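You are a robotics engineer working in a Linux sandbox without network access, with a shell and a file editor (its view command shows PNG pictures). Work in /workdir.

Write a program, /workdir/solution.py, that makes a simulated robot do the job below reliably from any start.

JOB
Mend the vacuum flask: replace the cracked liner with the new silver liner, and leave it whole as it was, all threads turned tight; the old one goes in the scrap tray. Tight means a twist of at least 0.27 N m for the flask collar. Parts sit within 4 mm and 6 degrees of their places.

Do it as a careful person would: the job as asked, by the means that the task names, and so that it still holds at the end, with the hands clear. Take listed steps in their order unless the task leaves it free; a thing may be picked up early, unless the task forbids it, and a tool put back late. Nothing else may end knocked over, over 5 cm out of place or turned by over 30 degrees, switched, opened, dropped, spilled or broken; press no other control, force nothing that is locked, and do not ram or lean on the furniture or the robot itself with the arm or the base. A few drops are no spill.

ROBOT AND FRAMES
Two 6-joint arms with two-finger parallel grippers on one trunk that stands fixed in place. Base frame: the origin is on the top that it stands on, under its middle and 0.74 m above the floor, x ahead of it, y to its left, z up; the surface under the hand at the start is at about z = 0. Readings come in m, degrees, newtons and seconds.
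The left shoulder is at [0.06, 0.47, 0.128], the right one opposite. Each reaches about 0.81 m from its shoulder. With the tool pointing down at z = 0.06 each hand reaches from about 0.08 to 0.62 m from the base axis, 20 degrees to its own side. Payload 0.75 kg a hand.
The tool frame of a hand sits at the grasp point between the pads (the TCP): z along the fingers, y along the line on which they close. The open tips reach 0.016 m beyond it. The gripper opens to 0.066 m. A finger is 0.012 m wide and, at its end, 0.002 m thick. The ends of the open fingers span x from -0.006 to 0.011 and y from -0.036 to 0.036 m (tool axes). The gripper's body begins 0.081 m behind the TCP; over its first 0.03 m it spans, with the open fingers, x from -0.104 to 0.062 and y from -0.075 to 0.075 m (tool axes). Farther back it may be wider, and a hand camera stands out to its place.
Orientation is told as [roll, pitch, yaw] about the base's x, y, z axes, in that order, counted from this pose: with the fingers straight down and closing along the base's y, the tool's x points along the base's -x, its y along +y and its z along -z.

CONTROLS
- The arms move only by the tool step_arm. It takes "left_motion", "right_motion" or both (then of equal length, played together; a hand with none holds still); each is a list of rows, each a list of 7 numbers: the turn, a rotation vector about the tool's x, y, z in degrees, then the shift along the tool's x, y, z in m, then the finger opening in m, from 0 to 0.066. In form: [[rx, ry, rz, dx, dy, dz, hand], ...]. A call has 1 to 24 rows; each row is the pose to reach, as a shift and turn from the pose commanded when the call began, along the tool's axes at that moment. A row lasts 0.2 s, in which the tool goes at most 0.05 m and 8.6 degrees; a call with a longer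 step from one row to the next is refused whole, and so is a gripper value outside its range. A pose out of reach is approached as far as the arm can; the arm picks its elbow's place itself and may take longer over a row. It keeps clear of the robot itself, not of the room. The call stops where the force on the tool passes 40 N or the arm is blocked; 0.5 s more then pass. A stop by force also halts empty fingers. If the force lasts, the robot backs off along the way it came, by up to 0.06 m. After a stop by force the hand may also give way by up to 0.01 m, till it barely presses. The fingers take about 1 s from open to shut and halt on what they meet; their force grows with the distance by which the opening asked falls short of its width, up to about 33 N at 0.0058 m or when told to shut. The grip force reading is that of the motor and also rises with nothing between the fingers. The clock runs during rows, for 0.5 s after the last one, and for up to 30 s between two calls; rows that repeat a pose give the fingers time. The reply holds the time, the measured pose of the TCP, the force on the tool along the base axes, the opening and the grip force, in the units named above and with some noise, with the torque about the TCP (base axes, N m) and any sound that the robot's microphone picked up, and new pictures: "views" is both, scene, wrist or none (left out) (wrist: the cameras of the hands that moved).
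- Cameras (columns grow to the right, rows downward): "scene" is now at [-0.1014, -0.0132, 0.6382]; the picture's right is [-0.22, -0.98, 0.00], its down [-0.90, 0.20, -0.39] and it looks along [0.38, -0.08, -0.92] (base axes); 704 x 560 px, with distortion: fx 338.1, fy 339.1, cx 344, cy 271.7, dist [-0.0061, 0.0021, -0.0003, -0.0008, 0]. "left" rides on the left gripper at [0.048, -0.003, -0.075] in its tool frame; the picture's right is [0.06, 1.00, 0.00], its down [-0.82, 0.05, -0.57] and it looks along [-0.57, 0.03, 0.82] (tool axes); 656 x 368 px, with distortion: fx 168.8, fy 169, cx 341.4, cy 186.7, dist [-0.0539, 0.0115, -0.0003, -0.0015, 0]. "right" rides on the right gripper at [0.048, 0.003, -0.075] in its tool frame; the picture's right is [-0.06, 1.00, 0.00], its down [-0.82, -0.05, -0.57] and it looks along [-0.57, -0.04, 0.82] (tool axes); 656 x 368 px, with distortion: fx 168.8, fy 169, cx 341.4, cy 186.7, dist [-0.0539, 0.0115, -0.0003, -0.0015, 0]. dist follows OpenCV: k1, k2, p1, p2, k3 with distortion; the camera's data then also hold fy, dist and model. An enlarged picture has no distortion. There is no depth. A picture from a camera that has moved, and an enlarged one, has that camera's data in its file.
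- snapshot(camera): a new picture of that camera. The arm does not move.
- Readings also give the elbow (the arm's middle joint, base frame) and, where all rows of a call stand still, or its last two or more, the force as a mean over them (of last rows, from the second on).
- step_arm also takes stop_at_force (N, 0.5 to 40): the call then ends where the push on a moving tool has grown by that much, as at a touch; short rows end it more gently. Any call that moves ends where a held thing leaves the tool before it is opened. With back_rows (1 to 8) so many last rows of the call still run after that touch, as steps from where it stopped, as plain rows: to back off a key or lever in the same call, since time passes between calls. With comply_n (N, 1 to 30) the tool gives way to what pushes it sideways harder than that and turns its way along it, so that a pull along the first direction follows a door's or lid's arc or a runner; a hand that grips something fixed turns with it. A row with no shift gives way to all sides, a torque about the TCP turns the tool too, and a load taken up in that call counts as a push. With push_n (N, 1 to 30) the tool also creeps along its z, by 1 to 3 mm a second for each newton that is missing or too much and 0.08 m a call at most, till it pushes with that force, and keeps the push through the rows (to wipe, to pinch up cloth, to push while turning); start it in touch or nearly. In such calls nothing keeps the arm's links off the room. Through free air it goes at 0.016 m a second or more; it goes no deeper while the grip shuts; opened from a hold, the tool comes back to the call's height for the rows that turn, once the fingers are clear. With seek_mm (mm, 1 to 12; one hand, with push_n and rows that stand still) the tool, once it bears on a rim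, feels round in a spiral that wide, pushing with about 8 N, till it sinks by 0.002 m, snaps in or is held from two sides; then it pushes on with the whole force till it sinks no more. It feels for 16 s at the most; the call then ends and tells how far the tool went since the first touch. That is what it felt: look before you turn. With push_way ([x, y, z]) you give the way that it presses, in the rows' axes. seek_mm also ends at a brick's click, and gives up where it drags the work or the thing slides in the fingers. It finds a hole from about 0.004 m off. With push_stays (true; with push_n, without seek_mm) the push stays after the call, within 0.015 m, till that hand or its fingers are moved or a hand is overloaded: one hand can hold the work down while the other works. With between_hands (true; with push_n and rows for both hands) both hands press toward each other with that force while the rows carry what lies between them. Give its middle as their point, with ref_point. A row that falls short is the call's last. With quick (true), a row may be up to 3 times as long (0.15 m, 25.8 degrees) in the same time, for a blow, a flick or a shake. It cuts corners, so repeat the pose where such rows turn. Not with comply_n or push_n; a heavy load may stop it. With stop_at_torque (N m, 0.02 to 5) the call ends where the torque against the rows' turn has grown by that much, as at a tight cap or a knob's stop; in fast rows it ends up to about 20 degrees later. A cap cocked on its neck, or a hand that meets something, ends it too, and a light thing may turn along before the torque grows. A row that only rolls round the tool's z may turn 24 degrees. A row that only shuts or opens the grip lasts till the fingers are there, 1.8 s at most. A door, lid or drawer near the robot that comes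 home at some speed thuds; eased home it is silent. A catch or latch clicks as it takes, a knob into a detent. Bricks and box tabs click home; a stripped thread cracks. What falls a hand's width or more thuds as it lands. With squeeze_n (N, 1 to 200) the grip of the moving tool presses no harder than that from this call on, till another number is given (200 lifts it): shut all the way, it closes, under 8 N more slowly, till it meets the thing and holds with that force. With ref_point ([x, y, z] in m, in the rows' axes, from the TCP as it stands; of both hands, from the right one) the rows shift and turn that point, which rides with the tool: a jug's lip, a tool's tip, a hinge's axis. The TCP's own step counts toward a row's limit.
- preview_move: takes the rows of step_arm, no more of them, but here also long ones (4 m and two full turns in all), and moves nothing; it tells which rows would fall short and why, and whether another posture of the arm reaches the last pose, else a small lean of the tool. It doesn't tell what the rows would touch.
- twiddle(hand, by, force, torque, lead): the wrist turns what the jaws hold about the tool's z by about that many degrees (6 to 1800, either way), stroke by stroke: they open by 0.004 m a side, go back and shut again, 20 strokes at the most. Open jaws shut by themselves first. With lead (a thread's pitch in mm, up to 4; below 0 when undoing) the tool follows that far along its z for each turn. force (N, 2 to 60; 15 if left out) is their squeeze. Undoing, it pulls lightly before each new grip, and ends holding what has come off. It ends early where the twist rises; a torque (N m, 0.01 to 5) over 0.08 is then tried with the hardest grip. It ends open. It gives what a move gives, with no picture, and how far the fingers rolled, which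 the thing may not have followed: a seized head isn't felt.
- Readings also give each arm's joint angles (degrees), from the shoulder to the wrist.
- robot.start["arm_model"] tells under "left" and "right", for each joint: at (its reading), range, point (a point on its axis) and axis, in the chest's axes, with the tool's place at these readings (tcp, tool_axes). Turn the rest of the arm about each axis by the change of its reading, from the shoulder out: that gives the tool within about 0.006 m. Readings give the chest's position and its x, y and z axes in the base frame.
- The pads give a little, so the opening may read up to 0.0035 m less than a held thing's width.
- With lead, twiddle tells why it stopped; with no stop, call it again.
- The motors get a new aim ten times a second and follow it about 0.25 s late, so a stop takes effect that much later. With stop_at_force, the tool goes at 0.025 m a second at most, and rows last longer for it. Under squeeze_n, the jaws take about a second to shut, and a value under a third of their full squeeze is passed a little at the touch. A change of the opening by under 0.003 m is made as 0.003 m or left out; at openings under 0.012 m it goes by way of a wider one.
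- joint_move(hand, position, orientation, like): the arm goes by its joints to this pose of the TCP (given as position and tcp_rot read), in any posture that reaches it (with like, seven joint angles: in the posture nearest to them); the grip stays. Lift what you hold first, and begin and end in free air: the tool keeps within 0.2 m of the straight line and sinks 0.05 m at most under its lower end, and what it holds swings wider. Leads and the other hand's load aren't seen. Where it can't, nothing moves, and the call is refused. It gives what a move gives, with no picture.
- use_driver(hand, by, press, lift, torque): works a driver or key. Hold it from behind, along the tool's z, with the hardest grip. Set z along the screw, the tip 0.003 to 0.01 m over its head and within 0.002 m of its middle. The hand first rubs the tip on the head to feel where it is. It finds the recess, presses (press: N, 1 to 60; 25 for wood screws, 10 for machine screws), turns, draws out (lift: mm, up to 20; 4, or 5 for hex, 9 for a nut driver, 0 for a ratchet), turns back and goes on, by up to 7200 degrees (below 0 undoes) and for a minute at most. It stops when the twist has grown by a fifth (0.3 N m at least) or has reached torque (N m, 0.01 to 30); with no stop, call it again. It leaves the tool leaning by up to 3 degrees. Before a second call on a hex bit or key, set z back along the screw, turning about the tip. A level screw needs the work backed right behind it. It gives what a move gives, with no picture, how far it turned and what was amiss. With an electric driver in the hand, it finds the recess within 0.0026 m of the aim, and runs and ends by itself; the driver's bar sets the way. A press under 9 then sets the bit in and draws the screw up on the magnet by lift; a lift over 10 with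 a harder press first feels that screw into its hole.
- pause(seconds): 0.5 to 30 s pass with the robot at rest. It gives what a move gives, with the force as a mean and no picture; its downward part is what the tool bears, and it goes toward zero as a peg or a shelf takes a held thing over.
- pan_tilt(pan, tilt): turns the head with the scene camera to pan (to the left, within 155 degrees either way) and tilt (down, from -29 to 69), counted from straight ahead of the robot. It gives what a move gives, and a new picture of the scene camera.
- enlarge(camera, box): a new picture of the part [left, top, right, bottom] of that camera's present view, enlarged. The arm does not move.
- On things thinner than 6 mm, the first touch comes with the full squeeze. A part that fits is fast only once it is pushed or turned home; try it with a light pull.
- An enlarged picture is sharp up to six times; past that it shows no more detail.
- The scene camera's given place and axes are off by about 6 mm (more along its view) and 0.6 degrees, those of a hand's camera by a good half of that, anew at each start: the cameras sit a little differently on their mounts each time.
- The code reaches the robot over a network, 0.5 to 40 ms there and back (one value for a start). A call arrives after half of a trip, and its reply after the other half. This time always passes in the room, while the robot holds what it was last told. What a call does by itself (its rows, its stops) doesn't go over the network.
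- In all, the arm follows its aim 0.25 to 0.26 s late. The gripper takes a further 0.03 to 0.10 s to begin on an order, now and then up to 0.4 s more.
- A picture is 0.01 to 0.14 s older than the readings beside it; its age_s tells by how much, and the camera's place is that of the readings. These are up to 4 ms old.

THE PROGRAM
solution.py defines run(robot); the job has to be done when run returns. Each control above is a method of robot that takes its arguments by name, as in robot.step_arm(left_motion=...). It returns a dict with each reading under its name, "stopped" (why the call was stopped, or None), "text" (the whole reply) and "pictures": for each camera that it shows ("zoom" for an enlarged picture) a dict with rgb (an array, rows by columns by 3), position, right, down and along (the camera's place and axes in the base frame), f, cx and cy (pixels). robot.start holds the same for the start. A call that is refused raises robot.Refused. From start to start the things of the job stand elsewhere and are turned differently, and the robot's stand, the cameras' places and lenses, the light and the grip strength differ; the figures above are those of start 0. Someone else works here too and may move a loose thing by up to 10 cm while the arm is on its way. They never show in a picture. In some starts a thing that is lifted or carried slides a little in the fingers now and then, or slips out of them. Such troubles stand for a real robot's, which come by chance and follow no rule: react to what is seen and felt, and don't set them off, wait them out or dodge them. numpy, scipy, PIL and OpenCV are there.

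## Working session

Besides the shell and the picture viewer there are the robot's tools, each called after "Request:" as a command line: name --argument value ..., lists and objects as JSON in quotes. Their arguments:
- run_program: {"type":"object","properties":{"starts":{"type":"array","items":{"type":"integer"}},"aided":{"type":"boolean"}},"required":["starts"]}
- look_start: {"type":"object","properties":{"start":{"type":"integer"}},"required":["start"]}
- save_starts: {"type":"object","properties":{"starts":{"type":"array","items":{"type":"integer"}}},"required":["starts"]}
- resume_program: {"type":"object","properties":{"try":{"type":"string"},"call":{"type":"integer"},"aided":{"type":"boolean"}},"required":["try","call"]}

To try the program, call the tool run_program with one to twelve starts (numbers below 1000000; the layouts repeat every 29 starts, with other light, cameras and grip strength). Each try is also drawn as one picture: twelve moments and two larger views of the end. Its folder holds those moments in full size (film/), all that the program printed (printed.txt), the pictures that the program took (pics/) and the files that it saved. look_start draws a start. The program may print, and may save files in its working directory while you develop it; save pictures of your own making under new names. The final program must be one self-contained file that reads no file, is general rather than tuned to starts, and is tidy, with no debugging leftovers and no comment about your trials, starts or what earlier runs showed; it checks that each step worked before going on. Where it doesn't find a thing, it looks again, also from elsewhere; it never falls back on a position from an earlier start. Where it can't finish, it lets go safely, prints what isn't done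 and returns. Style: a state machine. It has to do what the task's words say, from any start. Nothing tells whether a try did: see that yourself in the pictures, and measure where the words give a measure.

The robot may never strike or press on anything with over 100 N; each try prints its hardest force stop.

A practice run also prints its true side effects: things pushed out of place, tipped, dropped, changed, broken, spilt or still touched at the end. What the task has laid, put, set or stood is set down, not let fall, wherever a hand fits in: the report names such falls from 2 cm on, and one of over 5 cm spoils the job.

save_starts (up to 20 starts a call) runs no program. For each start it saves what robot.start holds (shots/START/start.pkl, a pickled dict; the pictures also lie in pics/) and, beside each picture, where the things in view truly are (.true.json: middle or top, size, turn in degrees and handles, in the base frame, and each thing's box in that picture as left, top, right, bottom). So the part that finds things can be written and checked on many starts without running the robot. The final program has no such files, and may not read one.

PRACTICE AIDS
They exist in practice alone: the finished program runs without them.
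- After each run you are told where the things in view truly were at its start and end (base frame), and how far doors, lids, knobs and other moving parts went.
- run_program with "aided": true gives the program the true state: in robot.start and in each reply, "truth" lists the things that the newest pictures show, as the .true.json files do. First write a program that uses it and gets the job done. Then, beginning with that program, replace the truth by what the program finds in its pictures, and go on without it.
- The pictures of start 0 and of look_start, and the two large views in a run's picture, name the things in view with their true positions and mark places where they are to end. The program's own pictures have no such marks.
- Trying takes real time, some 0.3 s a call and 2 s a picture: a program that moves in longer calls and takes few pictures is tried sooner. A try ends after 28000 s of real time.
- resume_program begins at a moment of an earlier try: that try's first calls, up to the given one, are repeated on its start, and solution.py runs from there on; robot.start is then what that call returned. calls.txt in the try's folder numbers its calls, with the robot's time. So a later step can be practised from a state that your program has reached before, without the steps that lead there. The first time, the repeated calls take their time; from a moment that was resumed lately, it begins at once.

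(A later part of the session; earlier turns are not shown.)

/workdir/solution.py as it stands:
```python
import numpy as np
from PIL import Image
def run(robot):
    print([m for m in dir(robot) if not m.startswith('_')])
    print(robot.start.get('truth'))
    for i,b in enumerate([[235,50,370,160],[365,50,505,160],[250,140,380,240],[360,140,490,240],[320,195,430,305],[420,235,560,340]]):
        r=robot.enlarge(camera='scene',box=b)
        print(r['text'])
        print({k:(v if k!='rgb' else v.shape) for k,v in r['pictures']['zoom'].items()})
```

View /workdir/dev/a.png

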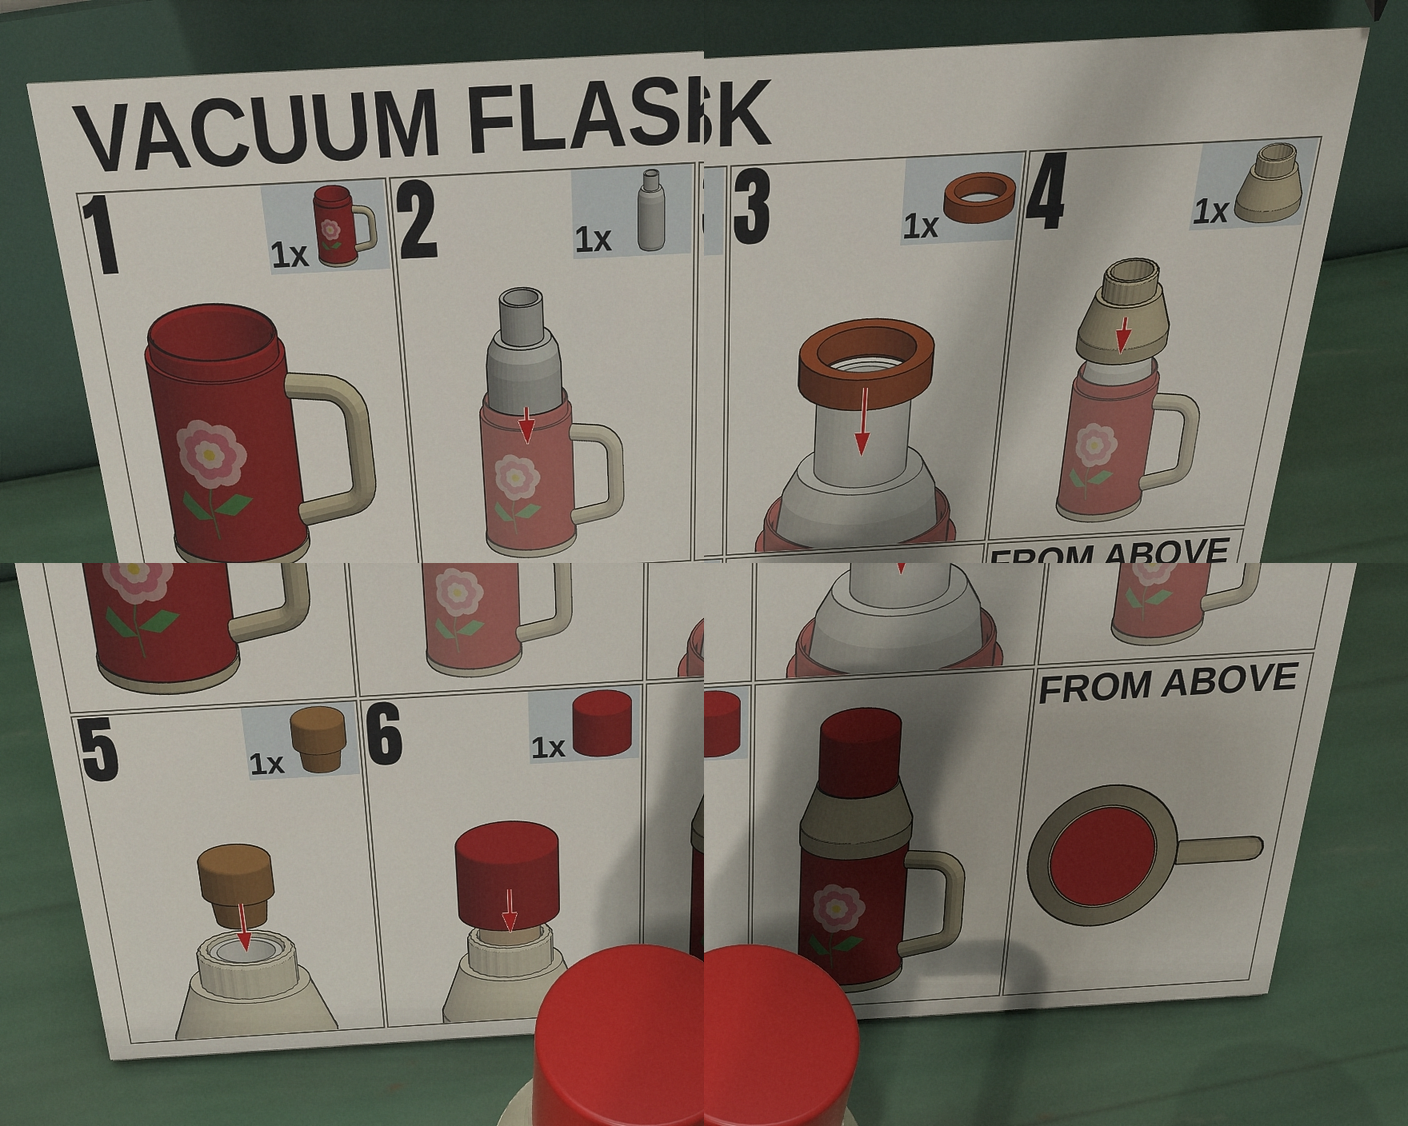

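View /workdir/dev/b.png

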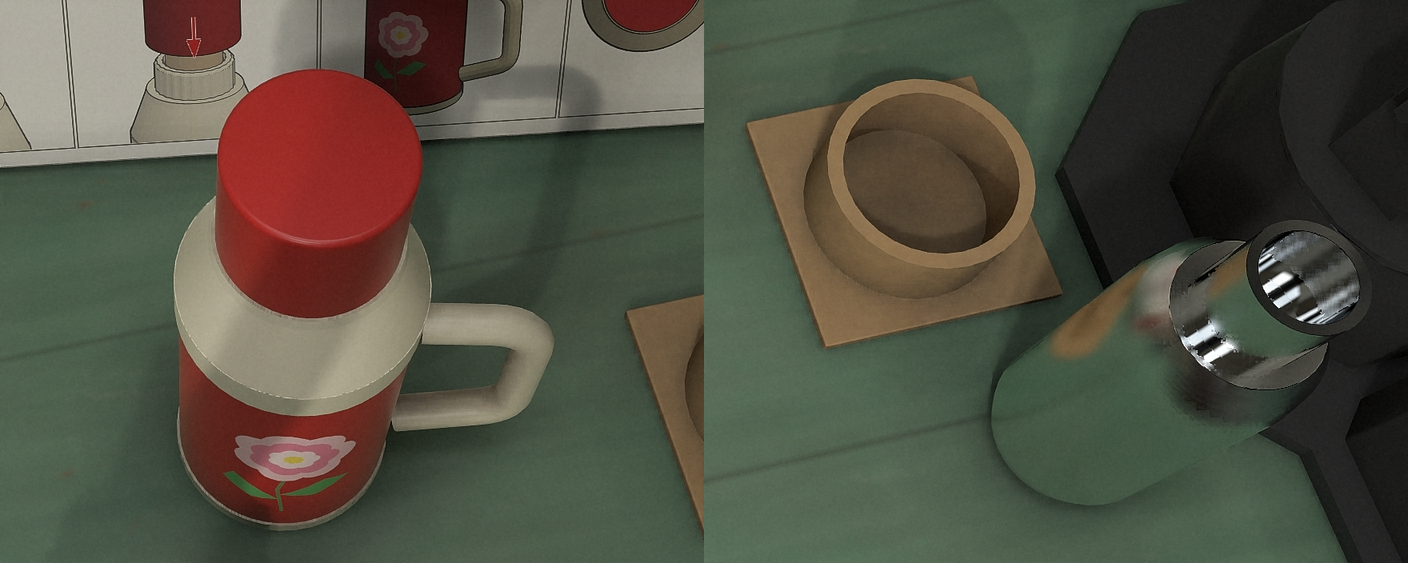

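```bash
cd /workdir; python3 - <<'E'
from PIL import Image, ImageDraw
import pickle
for k in range(0,20,6):
    im=Image.new('RGB',(704*3,440*2))
    for j,i in enumerate(range(k,min(20,k+6))):
        s=pickle.load(open(f'/workdir/shots/{i}/start.pkl','rb'))
        p=Image.fromarray(s['pictures']['scene']['rgb']).crop((0,0,704,440))
        ImageDraw.Draw(p).text((5,5),str(i),fill=(255,255,0))
        im.paste(p,((j%3)*704,(j//3)*440))
    im.save(f'/workdir/dev/m{k}.png')
E
```

```text
(no output)
```

View /workdir/dev/m0.png

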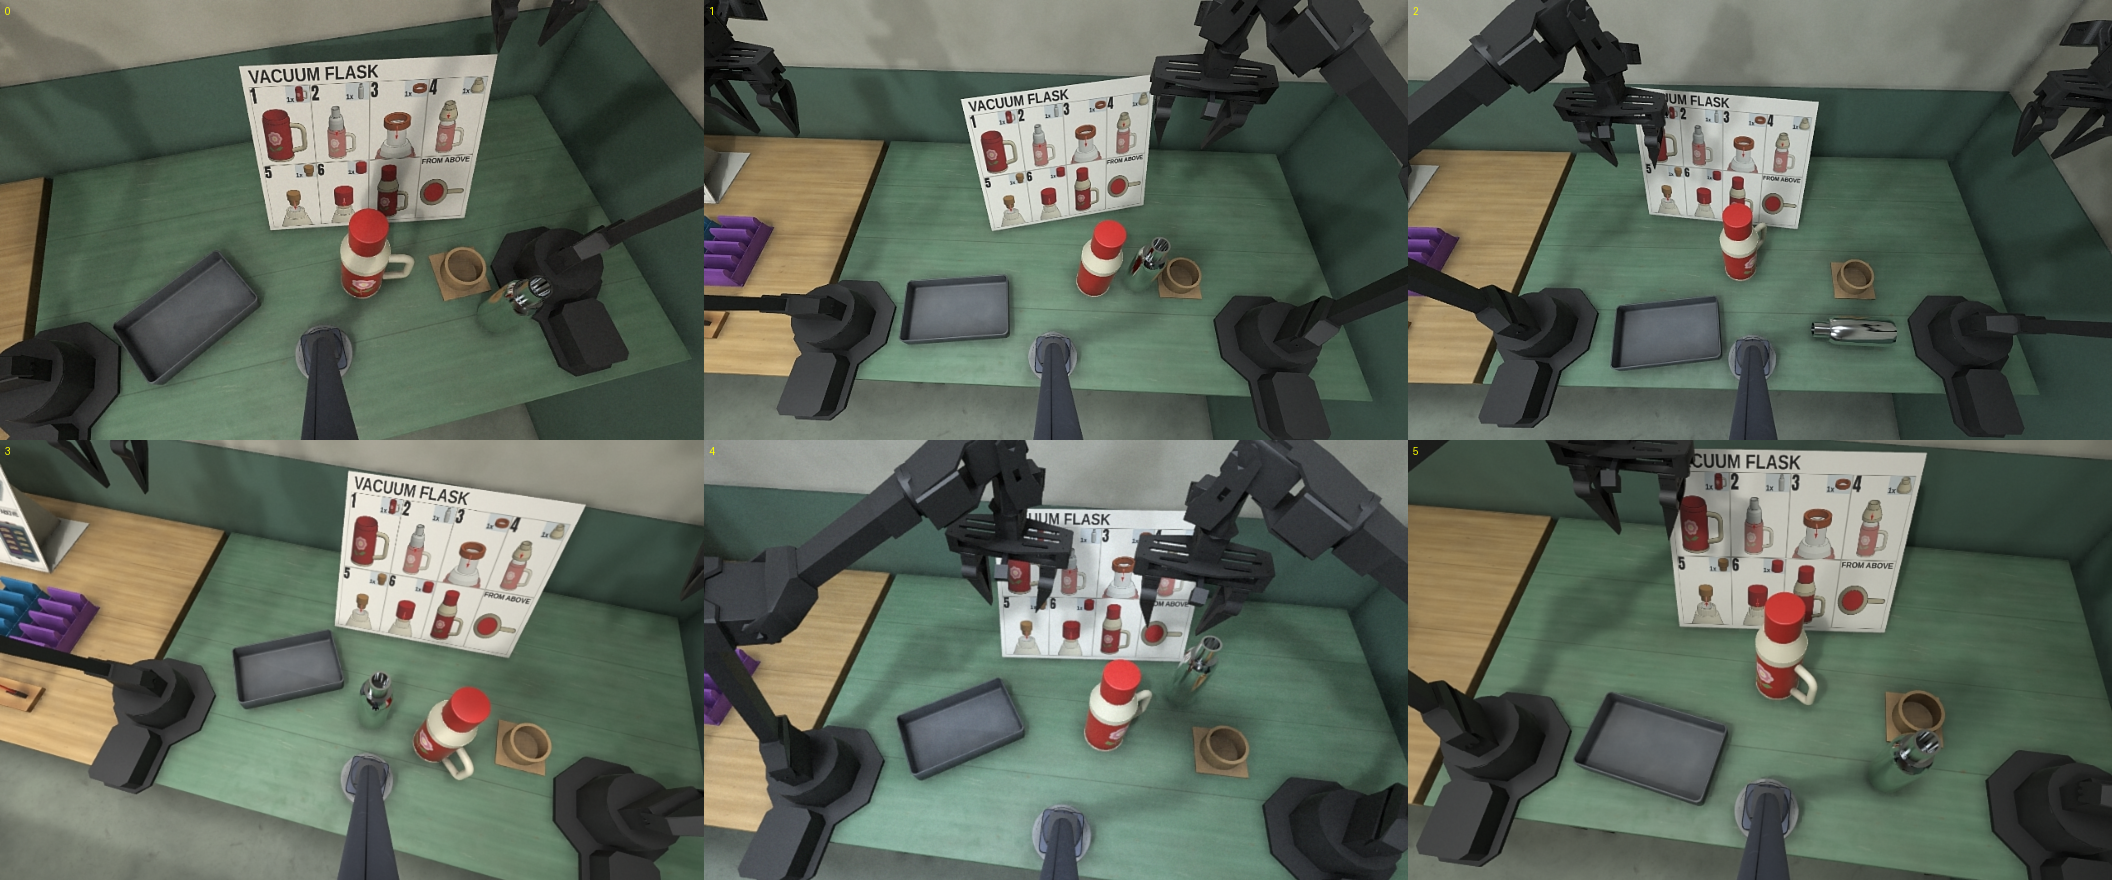

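View /workdir/dev/m6.png

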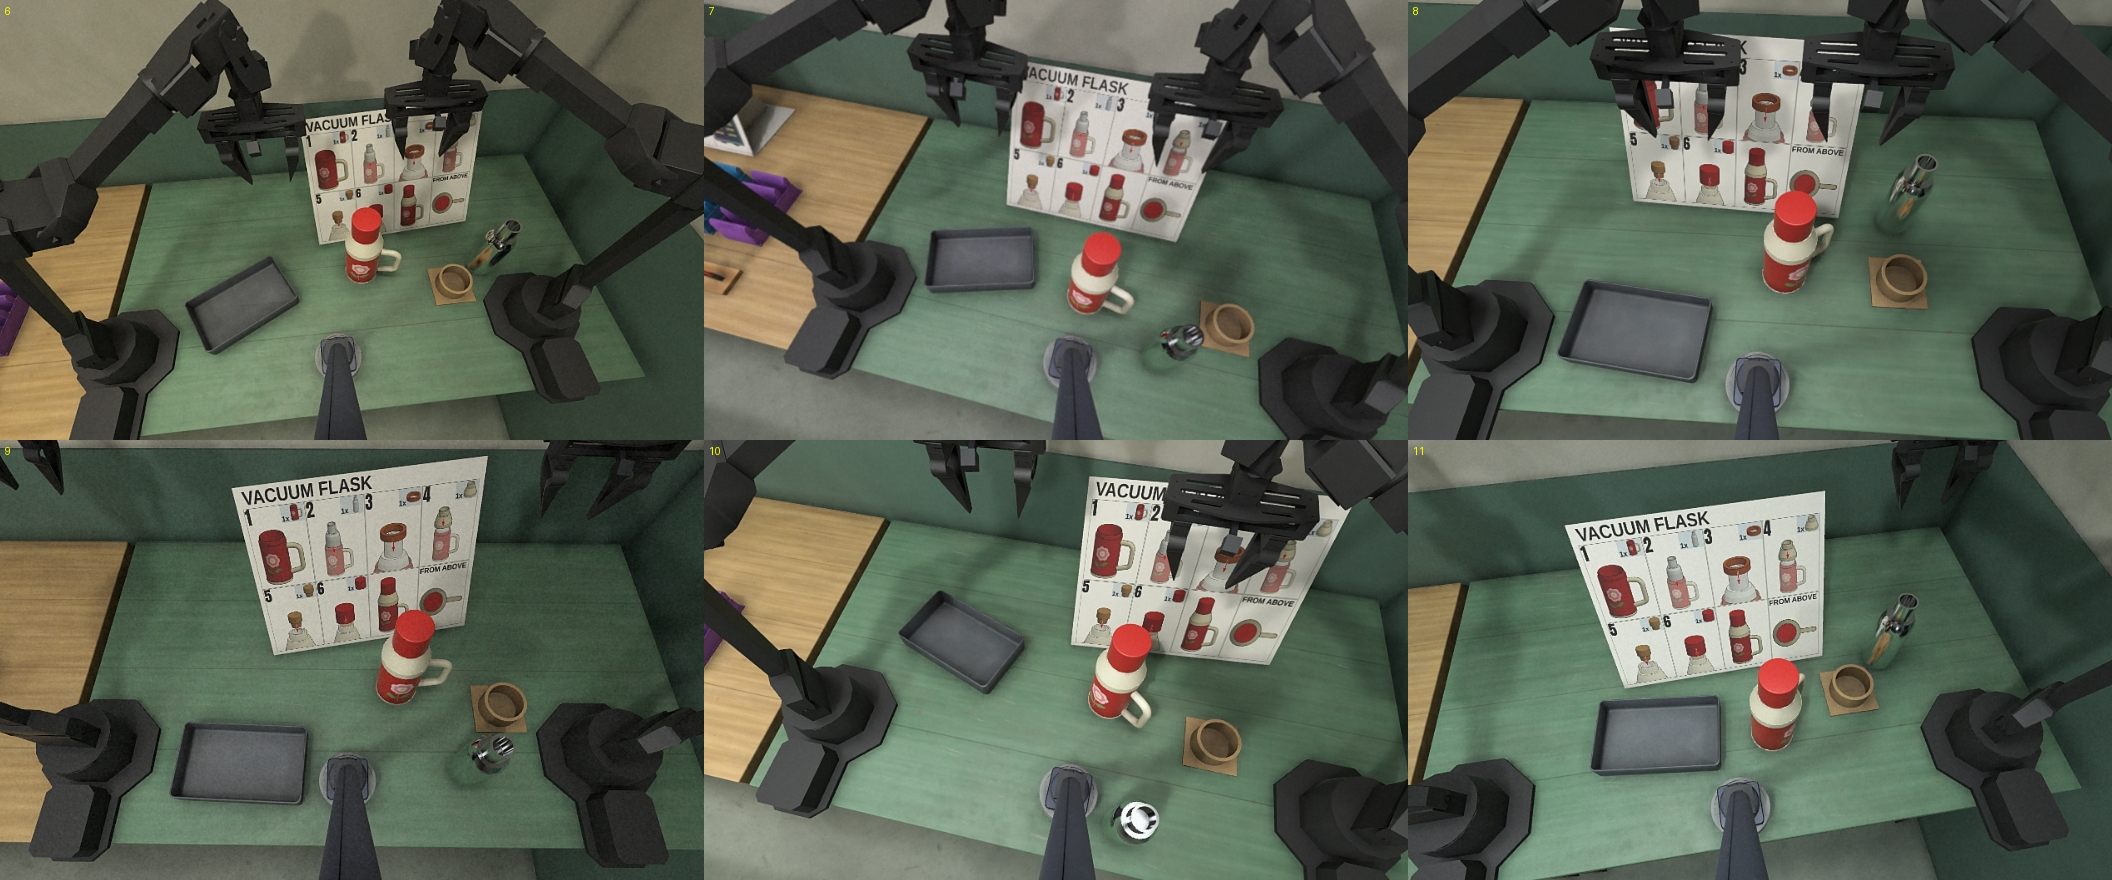

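View /workdir/dev/m12.png

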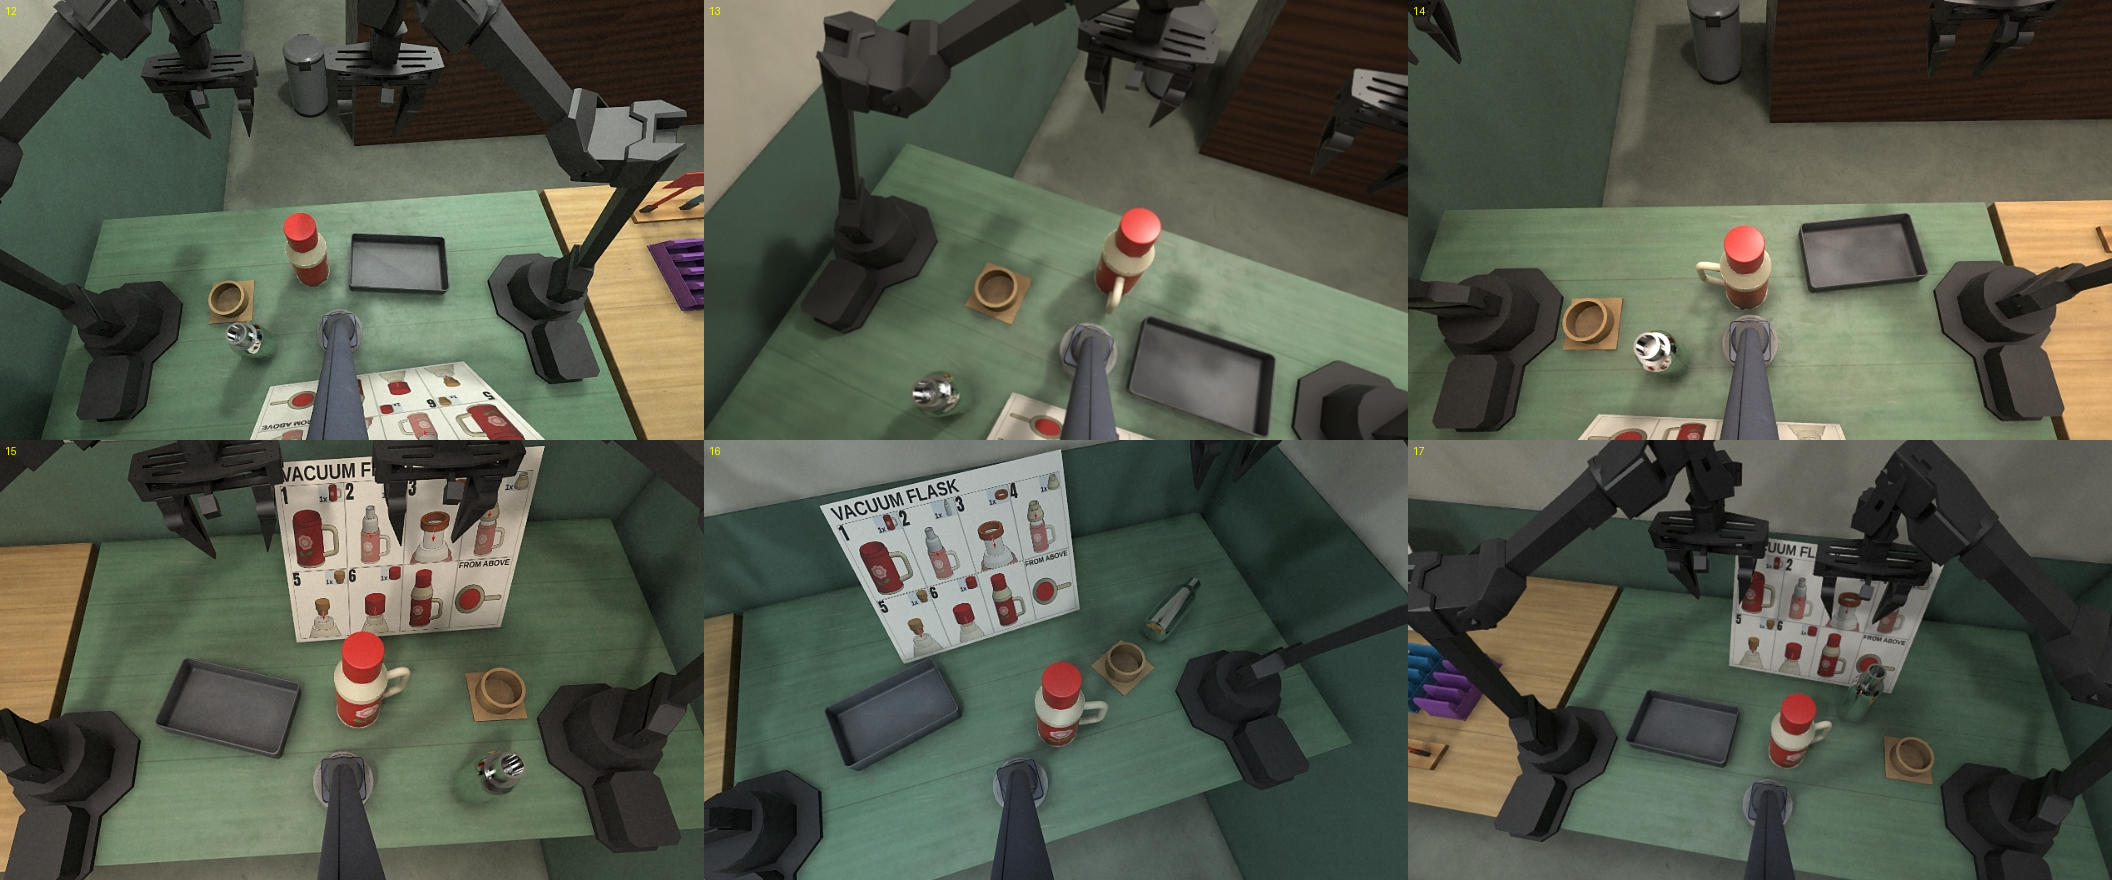

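```bash
cd /workdir
cat > dev/base.py <<'E'
import numpy as np, cv2, json
from scipy.spatial.transform import Rotation as Rot
np.set_printoptions(precision=4,suppress=True,linewidth=170)
R0=np.diag([-1.,1,-1])
def rpy2R(r): return Rot.from_euler('xyz',r,degrees=True).as_matrix()@R0
def R2rpy(R): return Rot.from_matrix(R@R0).as_euler('xyz',degrees=True)
def Rz(a): return Rot.from_euler('z',a,degrees=True).as_matrix()
def toolR(az,tilt,flip=False):
    """fingers lean toward azimuth az by tilt from straight down"""
    R=Rz(az)@Rot.from_euler('y',-tilt,degrees=True).as_matrix()@R0
    return R@Rz(180) if flip else R
class D:
    def __init__(s,robot):
        s.r=robot; s.last=robot.start; s.gap={h:min(0.066,robot.start[h+'_finger_gap']) for h in('left','right')}; s.n=0
    def call(s,name,**k):
        r=getattr(s.r,name)(**k); s.n+=1
        if 'left_position' in r: s.last=r
        return r
    def pose(s,h): return np.array(s.last[h+'_position']),rpy2R(s.last[h+'_tcp_rot'])
    def show(s,h,tag=''):
        l=s.last
        print(f"[{s.n}] {tag} t={l['time_s']} p={l[h+'_position']} r={l[h+'_tcp_rot']} F={l[h+'_ft_force']} M={l[h+'_moment']} gap={l[h+'_finger_gap']} gf={l[h+'_gripper_force']} stop={l['stopped']}")
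    def extra(s,r=None):
        r=r or s.last
        print('   >>',' | '.join(x for x in r['text'].split('\n') if not x.startswith(('left_','right_','chest','head','time_s'))))
    def rel(s,h,dp=(0,0,0),dR=None,gap=None,step=0.02,ang=6,hold=0,n=None,**k):
        """dp, dR in base axes"""
        p,R=s.pose(h)
        if gap is not None: s.gap[h]=gap
        t=R.T@np.array(dp,float); w=np.zeros(3) if dR is None else R.T@Rot.from_matrix(dR).as_rotvec(degrees=True)
        n=n or int(max(1,np.ceil(np.linalg.norm(t)/step),np.ceil(np.linalg.norm(w)/ang)))
        rows=[[*(w*i/n),*(t*i/n),s.gap[h]] for i in list(range(1,n+1))+[n]*hold]
        return s.call('step_arm',**{h+'_motion':[[float(x) for x in r] for r in rows]},**k)
    def move(s,h,p,R=None,gap=None,step=0.025,ang=7,it=2,tol=0.001,**k):
        p=np.array(p,float)
        if R is None: R=s.pose(h)[1]
        j=0
        while j<it:
            p0,Ra=s.pose(h); dp=p-p0; rv=Rot.from_matrix(R@Ra.T).as_rotvec(degrees=True)
            if j and np.linalg.norm(dp)<tol and np.linalg.norm(rv)<0.5: break
            n=max(np.linalg.norm(dp)/step,np.linalg.norm(rv)/ang); f=min(1,22/max(n,1e-6))
            r=s.rel(h,dp*f,Rot.from_rotvec(rv*f,degrees=True).as_matrix(),gap,step,ang,**k)
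            if r['stopped']: s.show(h,'STOP'); s.extra(); break
            if f==1: j+=1
    def grip(s,h,gap,**k): return s.rel(h,gap=gap,hold=2,**k)
    def truth(s,r,names=None):
        for t in r.get('truth') or []:
            if t['name'] in('leaflet','scrap','scrap tray','liner holder') and not names: continue
            if names and t['name'] not in names: continue
            print('      T',t['name'],t.get('centre'),'sz',t.get('size'),'yaw',t.get('yaw'),'tilt',t.get('tilt'),t.get('foot_top_z'),{k:v for k,v in t.items() if k not in('name','centre','size','yaw','tilt','foot_top_z','box','handles')} or '')
        return {t['name']:t for t in r.get('truth') or []}
    def zoom(s,p,half=0.12,cam='scene'):
        c=s.cam if hasattr(s,'cam') else s.r.start['pictures']['scene']
        d=np.array(p)-c['position']; z=d@c['along']; u=c['cx']+c['f']*(d@c['right'])/z; v=c['cy']+c['f']*(d@c['down'])/z; w=c['f']*half/z
        return s.call('enlarge',camera=cam,box=[int(u-w*1.25),int(v-w),int(u+w*1.25),int(v+w)])
E
cat > dev/mk.sh <<'E'
#!/bin/bash
# usage: mk.sh < experiment   -> solution.py = base + experiment
cat /workdir/dev/base.py - > /workdir/solution.py
E
chmod +x dev/mk.sh
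cat > dev/mont.py <<'E'
import sys,glob
from PIL import Image, ImageDraw
def mont(fs,out,cols=3,w=600):
    ims=[Image.open(f).convert('RGB') for f in fs]
    ims=[i.resize((w,int(i.height*w/i.width)),Image.LANCZOS) for i in ims]
    rows=[ims[i:i+cols] for i in range(0,len(ims),cols)]
    H=[max(i.height for i in r) for r in rows]
    M=Image.new('RGB',(w*min(cols,len(ims)),sum(H))); y=0;k=0
    for r,h in zip(rows,H):
        for j,i in enumerate(r):
            ImageDraw.Draw(i).text((4,4),fs[k].split('/')[-1],fill=(255,255,0)); k+=1
            M.paste(i,(j*w,y))
        y+=h
    M.save(out)
if __name__=='__main__':
    mont(sys.argv[3:],'/workdir/dev/a.png',int(sys.argv[1]),int(sys.argv[2]))
E
dev/mk.sh <<'E'
def run(robot):
    d=D(robot); h='right'
    c=np.array([0.133,-0.102,0])
    az=np.degrees(np.arctan2(c[1]+0.47,c[0]-0.06))
    R=toolR(az,0)
    d.move(h,[0.25,-0.3,0.32],toolR(az/2,0),it=1); d.show(h)
    d.move(h,c+[0,0,0.31],R,it=1); d.show(h)
    for i in range(3):
        d.move(h,c+[0,0,0.31],R,it=1); d.show(h)
    r=d.call('snapshot',camera=h); d.truth(r)
    d.move(h,c+[0,0,0.26],R,it=1); d.show(h)
    for i in range(3):
        d.move(h,c+[0,0,0.26],R,it=1); d.show(h)
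    r=d.call('snapshot',camera=h)
    r=d.call('enlarge',camera=h,box=[220,40,460,240])
    r=d.call('snapshot',camera='scene')
    r=d.zoom(c+[0,0,0.2])
    print(d.last['text'])
E
```

```text
(no output)
```

Request:
run_program --starts '[0]' --aided true

```text
start 0: the program ran to its end; ended at 10 s after 14 calls; force stops 0; side effects: none; picture: runs/004_start0/film.png
truly, at the start (base frame, m): flask casing middle [0.126, -0.126, 0.068], turned -105.0 degrees; new silver liner middle [0.0, -0.33, 0.088], turned 3.0 degrees; flask collar middle [0.133, -0.102, 0.157], turned -105.0 degrees; flask cup middle [0.133, -0.102, 0.194], turned -105.0 degrees; scrap top [0.128, 0.231, 0.004], turned -60.0 degrees; leaflet middle [0.348, -0.162, 0.133], turned -99.0 degrees; liner holder middle [0.102, -0.3, 0.02], turned -90.0 degrees
truly, at the end (base frame, m): flask casing middle [0.126, -0.126, 0.068], turned -105.0 degrees; new silver liner middle [0.0, -0.33, 0.088], turned 3.0 degrees; flask collar middle [0.133, -0.102, 0.157], turned -105.0 degrees; flask cup middle [0.133, -0.102, 0.194], turned -105.0 degrees; scrap top [0.128, 0.231, 0.004], turned -60.0 degrees; leaflet middle [0.348, -0.162, 0.133], turned -99.0 degrees; liner holder middle [0.102, -0.3, 0.02], turned -90.0 degrees; scrap tray middle [0.128, 0.231, 0.02], turned -60.0 degrees
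[1]  t=1.9 p=[0.2542, -0.2972, 0.317] r=[-0.3, 0.0, 39.1] F=[4.3, 4.3, 2.8] M=[0.18, -0.13, -0.02] gap=0.066 gf=0.1 stop=None
[2]  t=4.4 p=[0.1276, -0.1063, 0.3107] r=[-0.6, 0.4, 78.4] F=[-1.7, -7.9, -7.3] M=[0.22, -0.05, -0.03] gap=0.066 gf=0.1 stop=None
[3]  t=5.2 p=[0.1319, -0.1011, 0.3101] r=[-0.2, 0.2, 79.4] F=[-1.8, -9.0, -6.0] M=[0.09, -0.07, -0.03] gap=0.066 gf=0.1 stop=None
[4]  t=6.0 p=[0.1328, -0.1005, 0.3104] r=[0.1, 0.1, 79.1] F=[-0.3, -0.6, -0.6] M=[-0.14, -0.03, 0.0] gap=0.066 gf=0.1 stop=None
[5]  t=6.7 p=[0.1339, -0.0996, 0.3075] r=[0.2, 0.1, 78.9] F=[0.8, 6.5, 5.2] M=[-0.22, 0.09, 0.01] gap=0.066 gf=0.3 stop=None
      T flask casing [0.126, -0.126, 0.068] sz [0.132, 0.082, 0.135] yaw -105.0 tilt 0 [0.0, 0.135] 
      T new silver liner [0.0, -0.33, 0.088] sz [0.064, 0.064, 0.176] yaw 3.0 tilt 0 [0.0, 0.176] 
      T flask collar [0.133, -0.102, 0.157] sz [0.085, 0.083, 0.067] yaw -105.0 tilt 0 [0.123, 0.19] 
      T flask cup [0.133, -0.102, 0.194] sz [0.059, 0.058, 0.047] yaw -105.0 tilt 0 [0.17, 0.217] 
[7]  t=7.7 p=[0.134, -0.1019, 0.258] r=[0.2, 0.8, 78.7] F=[1.4, 9.2, 4.5] M=[-0.17, 0.04, 0.01] gap=0.066 gf=0.1 stop=None
[8]  t=8.5 p=[0.134, -0.102, 0.2587] r=[-0.2, 0.0, 78.6] F=[1.9, 8.8, 3.7] M=[-0.13, 0.1, 0.01] gap=0.066 gf=0.0 stop=None
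[9]  t=9.2 p=[0.1321, -0.1019, 0.2588] r=[-0.2, 0.0, 78.6] F=[0.3, 4.8, -0.2] M=[0.06, 0.06, 0.07] gap=0.066 gf=0.1 stop=None
[10]  t=9.9 p=[0.132, -0.1019, 0.2589] r=[0.1, 0.0, 78.5] F=[0.4, 2.4, -2.4] M=[0.18, -0.08, -0.05] gap=0.066 gf=0.1 stop=None
time_s: 9.9
left_position: [0.3968, 0.4706, 0.2924]
left_tcp_rot: [-0.1, 0.6, -0.1]
left_ft_force: [0.9, -0.9, 0.1]
left_moment: [0.04, 0.06, 0.02]
left_finger_gap: 0.066
left_gripper_force: 0.0
left_joint angles: [-0.2, -2.7, 0.0, 80.8, 0.1, 102.5, -0.3]
left_elbow: [0.105, 0.4699, 0.43]
right_position: [0.132, -0.1019, 0.2589]
right_tcp_rot: [0.1, 0.0, 78.5]
right_ft_force: [0.4, 2.4, -2.4]
right_moment: [0.18, -0.08, -0.05]
right_finger_gap: 0.066
right_gripper_force: 0.1
right_joint angles: [78.9, 3.4, 0.0, 80.0, 0.1, 96.7, 0.3]
right_elbow: [0.0748, -0.3939, 0.424]
right joints allow a turn about the tool's z of: [170.0, -170.0]
chest position: [-0.0001, 0.0, 0.1278]
chest axes: [[1.0, 0.0, 0.0], [0.0, 1.0, 0.0], [0.0, 0.0, 1.0]]
head pan, tilt: [-12.7, 67.3]
```

```bash
cd /workdir; ls runs/004_start0/pics/*.png; python3 dev/mont.py 2 700 $(ls runs/004_start0/pics/*.png | tail -4)
```

```text
runs/004_start0/pics/000_left.png
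runs/004_start0/pics/000_right.png
runs/004_start0/pics/000_scene.png
runs/004_start0/pics/007_right.png
runs/004_start0/pics/012_right.png
runs/004_start0/pics/013_zoom.png
runs/004_start0/pics/014_scene.png
runs/004_start0/pics/015_zoom.png
```

View /workdir/dev/a.png

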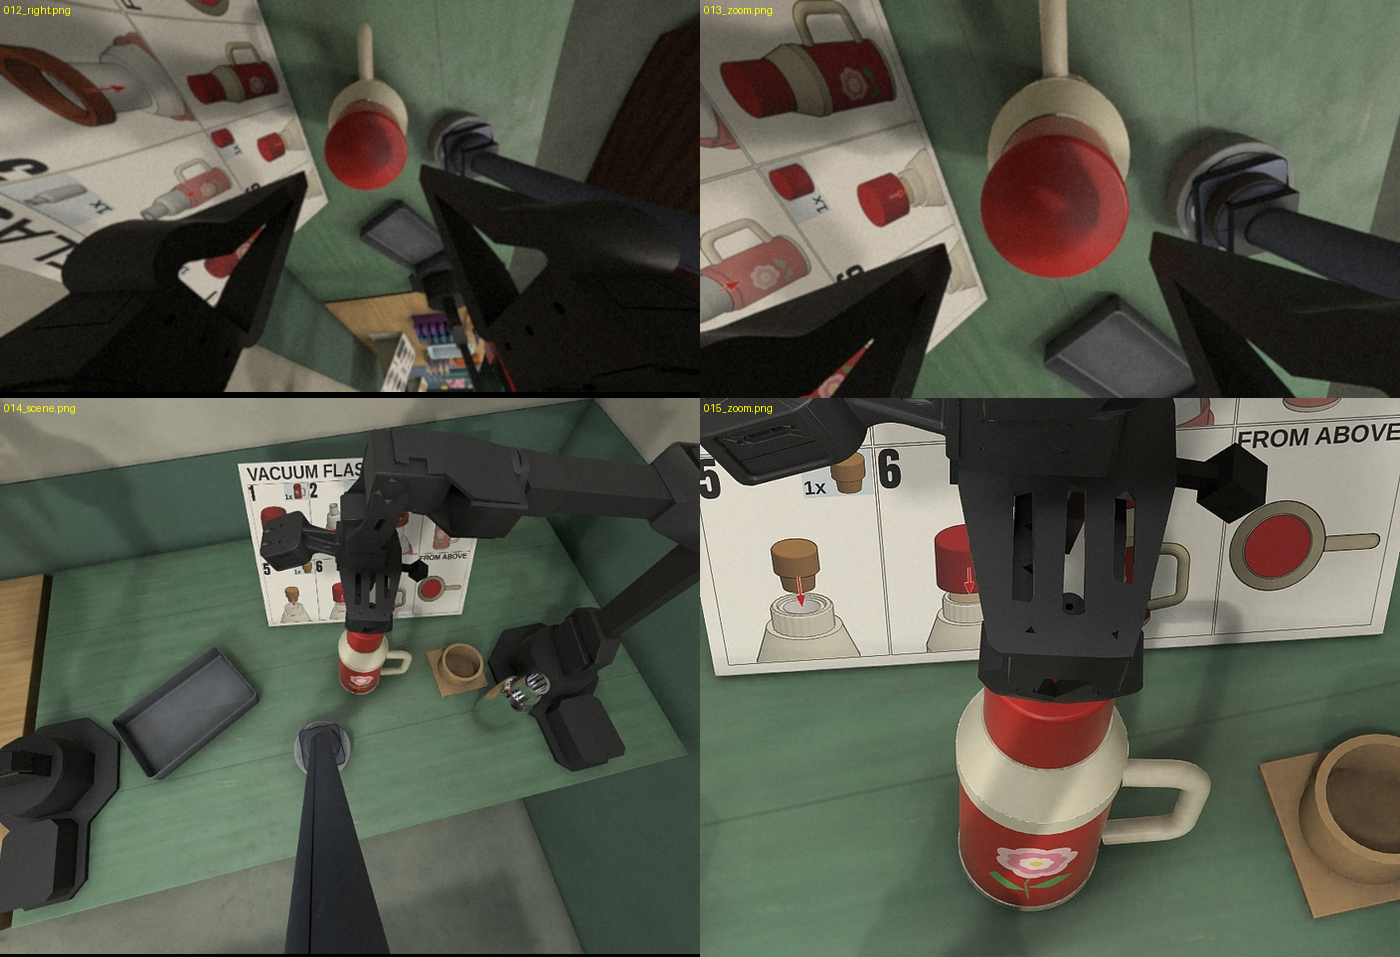

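View /workdir/runs/004_start0/film.png

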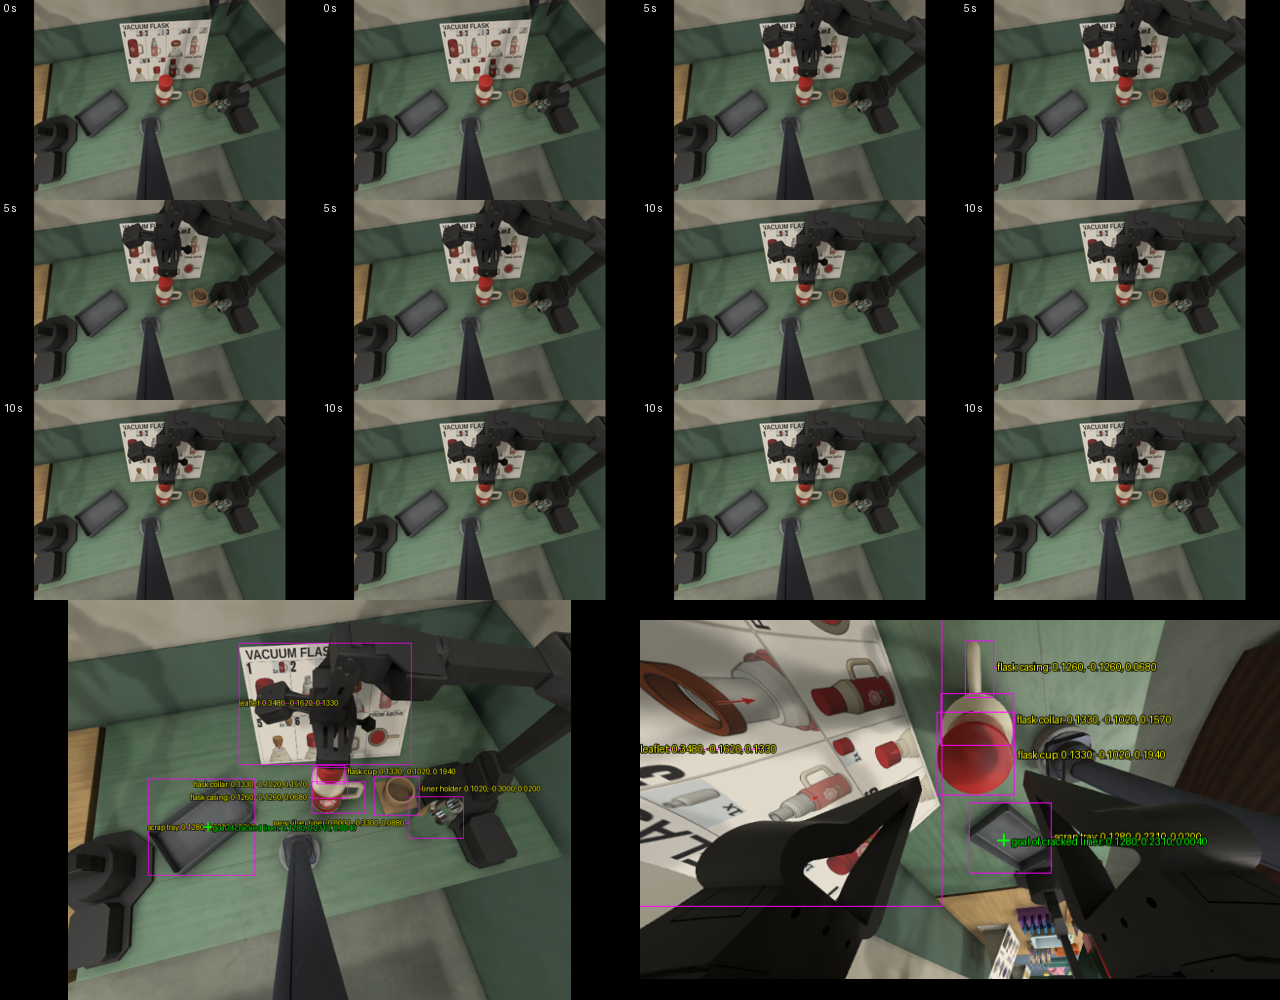

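```bash
cd /workdir; dev/mk.sh <<'E'
def run(robot):
    d=D(robot); h='right'
    c=np.array([0.133,-0.102,0])
    d.move(h,c+[0,0,0.26],toolR(20,0),it=2); d.show(h)
    r=d.call('snapshot',camera=h)
    d.move(h,c+[0,0,0.203],toolR(20,0),it=2,step=0.01); d.show(h)
    r=d.call('snapshot',camera=h)
    d.grip(h,0.0); d.show(h,'grip'); d.extra()
    d.truth(d.zoom(c+[0,0,0.17]))
    d.rel(h,[0,0,0.02],step=0.003); d.show(h,'lift'); d.extra()
    d.truth(d.zoom(c+[0,0,0.17]))
    d.rel(h,[0,0,-0.02],step=0.003); d.show(h,'down'); d.extra()
    d.truth(d.zoom(c+[0,0,0.17]))
    d.rel(h,dR=Rz(60)); d.show(h,'turn'); d.extra()
    d.truth(d.zoom(c+[0,0,0.17]))
E
```

```text
(no output)
```

Request:
resume_program --try "runs/004_start0" --call 10 --aided true

```text
start 0: the program crashed; ended at 22 s after 7 calls; force stops 0; side effects: vf collar is still touched; vf cup is still touched; picture: runs/005_start0/film.png
truly, at the start (base frame, m): flask casing middle [0.126, -0.126, 0.068], turned -105.0 degrees; new silver liner middle [0.0, -0.33, 0.088], turned 3.0 degrees; flask collar middle [0.133, -0.102, 0.157], turned -105.0 degrees; flask cup middle [0.133, -0.102, 0.194], turned -105.0 degrees; scrap top [0.128, 0.231, 0.004], turned -60.0 degrees; leaflet middle [0.348, -0.162, 0.133], turned -99.0 degrees; liner holder middle [0.102, -0.3, 0.02], turned -90.0 degrees
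truly, at the end (base frame, m): flask casing middle [0.126, -0.126, 0.068], turned -105.0 degrees; new silver liner middle [0.0, -0.33, 0.088], turned 3.0 degrees; flask collar middle [0.133, -0.102, 0.157], turned -105.0 degrees; flask cup middle [0.133, -0.102, 0.194], turned -105.0 degrees; scrap top [0.128, 0.231, 0.004], turned -60.0 degrees; leaflet middle [0.348, -0.162, 0.133], turned -99.0 degrees; liner holder middle [0.102, -0.3, 0.02], turned -90.0 degrees; scrap tray middle [0.128, 0.231, 0.02], turned -60.0 degrees
[2]  t=13.0 p=[0.1322, -0.1025, 0.2612] r=[0.1, 0.0, 20.2] F=[-1.5, -2.3, -4.6] M=[0.23, -0.02, 0.01] gap=0.066 gf=0.1 stop=None
[5]  t=15.9 p=[0.134, -0.1038, 0.1867] r=[-1.9, 1.1, 19.6] F=[2.0, 1.9, 4.0] M=[-0.25, 0.03, 0.03] gap=0.066 gf=0.0 stop=None
[7] grip t=21.9 p=[0.1339, -0.1035, 0.1859] r=[-1.9, 1.2, 19.7] F=[-0.3, 0.1, 4.0] M=[0.13, -0.03, 0.0] gap=0.0593 gf=33.4 stop=None
   >> right joints allow a turn about the tool's z of: [110.0, -230.0]
Traceback (most recent call last):
  File "solution.py", line 64, in run
    d.truth(d.zoom(c+[0,0,0.17]))
            ~~~~~~^^^^^^^^^^^^^^
  File "solution.py", line 53, in zoom
    c=s.cam if hasattr(s,'cam') else s.r.start['pictures']['scene']
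                                     ~~~~~~~~~~~~~~~~~~~~~^^^^^^^^^
KeyError: 'scene'
```

```bash
cd /workdir; python3 - <<'E'
s=open('dev/base.py').read()
s=s.replace("def grip(s,h,gap,**k): return s.rel(h,gap=gap,hold=2,**k)","def grip(s,h,gap,**k): return s.rel(h,gap=gap,**k)")
s=s.replace("c=s.cam if hasattr(s,'cam') else s.r.start['pictures']['scene']","""if not hasattr(s,'cam'): s.cam=(s.r.start.get('pictures') or {}).get('scene') or s.call('snapshot',camera='scene')['pictures']['scene']
        c=s.cam""")
s=s.replace("            if r['stopped']: s.show","            if s.v: s.show(h,'  mv')\n            if r['stopped']: s.show").replace("s.n=0","s.n=0; s.v=False")
s=s.replace("if not x.startswith(('left_','right_','chest','head','time_s'))","if not x.startswith(('left_','right_','chest','head','time_s')) and 'joints allow' not in x")
open('dev/base.py','w').write(s)
E
python3 dev/mont.py 2 656 $(ls runs/005_start0/pics/*right.png | tail -2)
dev/mk.sh <<'E'
def run(robot):
    d=D(robot); h='right'; d.v=True
    c=np.array([0.133,-0.102,0])
    d.move(h,c+[0,0,0.26],toolR(20,0),it=2); d.show(h)
    for i in range(6):
        d.rel(h,[0,0,-0.01],step=0.005); d.show(h)
    r=d.call('snapshot',camera=h)
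    d.truth(d.zoom(c+[0,0,0.17]))
    d.grip(h,0.0); d.show(h,'grip'); d.extra()
    d.truth(d.zoom(c+[0,0,0.17]))
    d.rel(h,[0,0,0.02],step=0.003); d.show(h,'lift'); d.extra()
    d.truth(d.zoom(c+[0,0,0.17]))
    d.rel(h,[0,0,-0.02],step=0.003); d.show(h,'down'); d.extra()
    d.truth(d.zoom(c+[0,0,0.17]))
    d.rel(h,dR=Rz(60)); d.show(h,'turn'); d.extra()
    d.truth(d.zoom(c+[0,0,0.17]))
E
```

```text
(no output)
```

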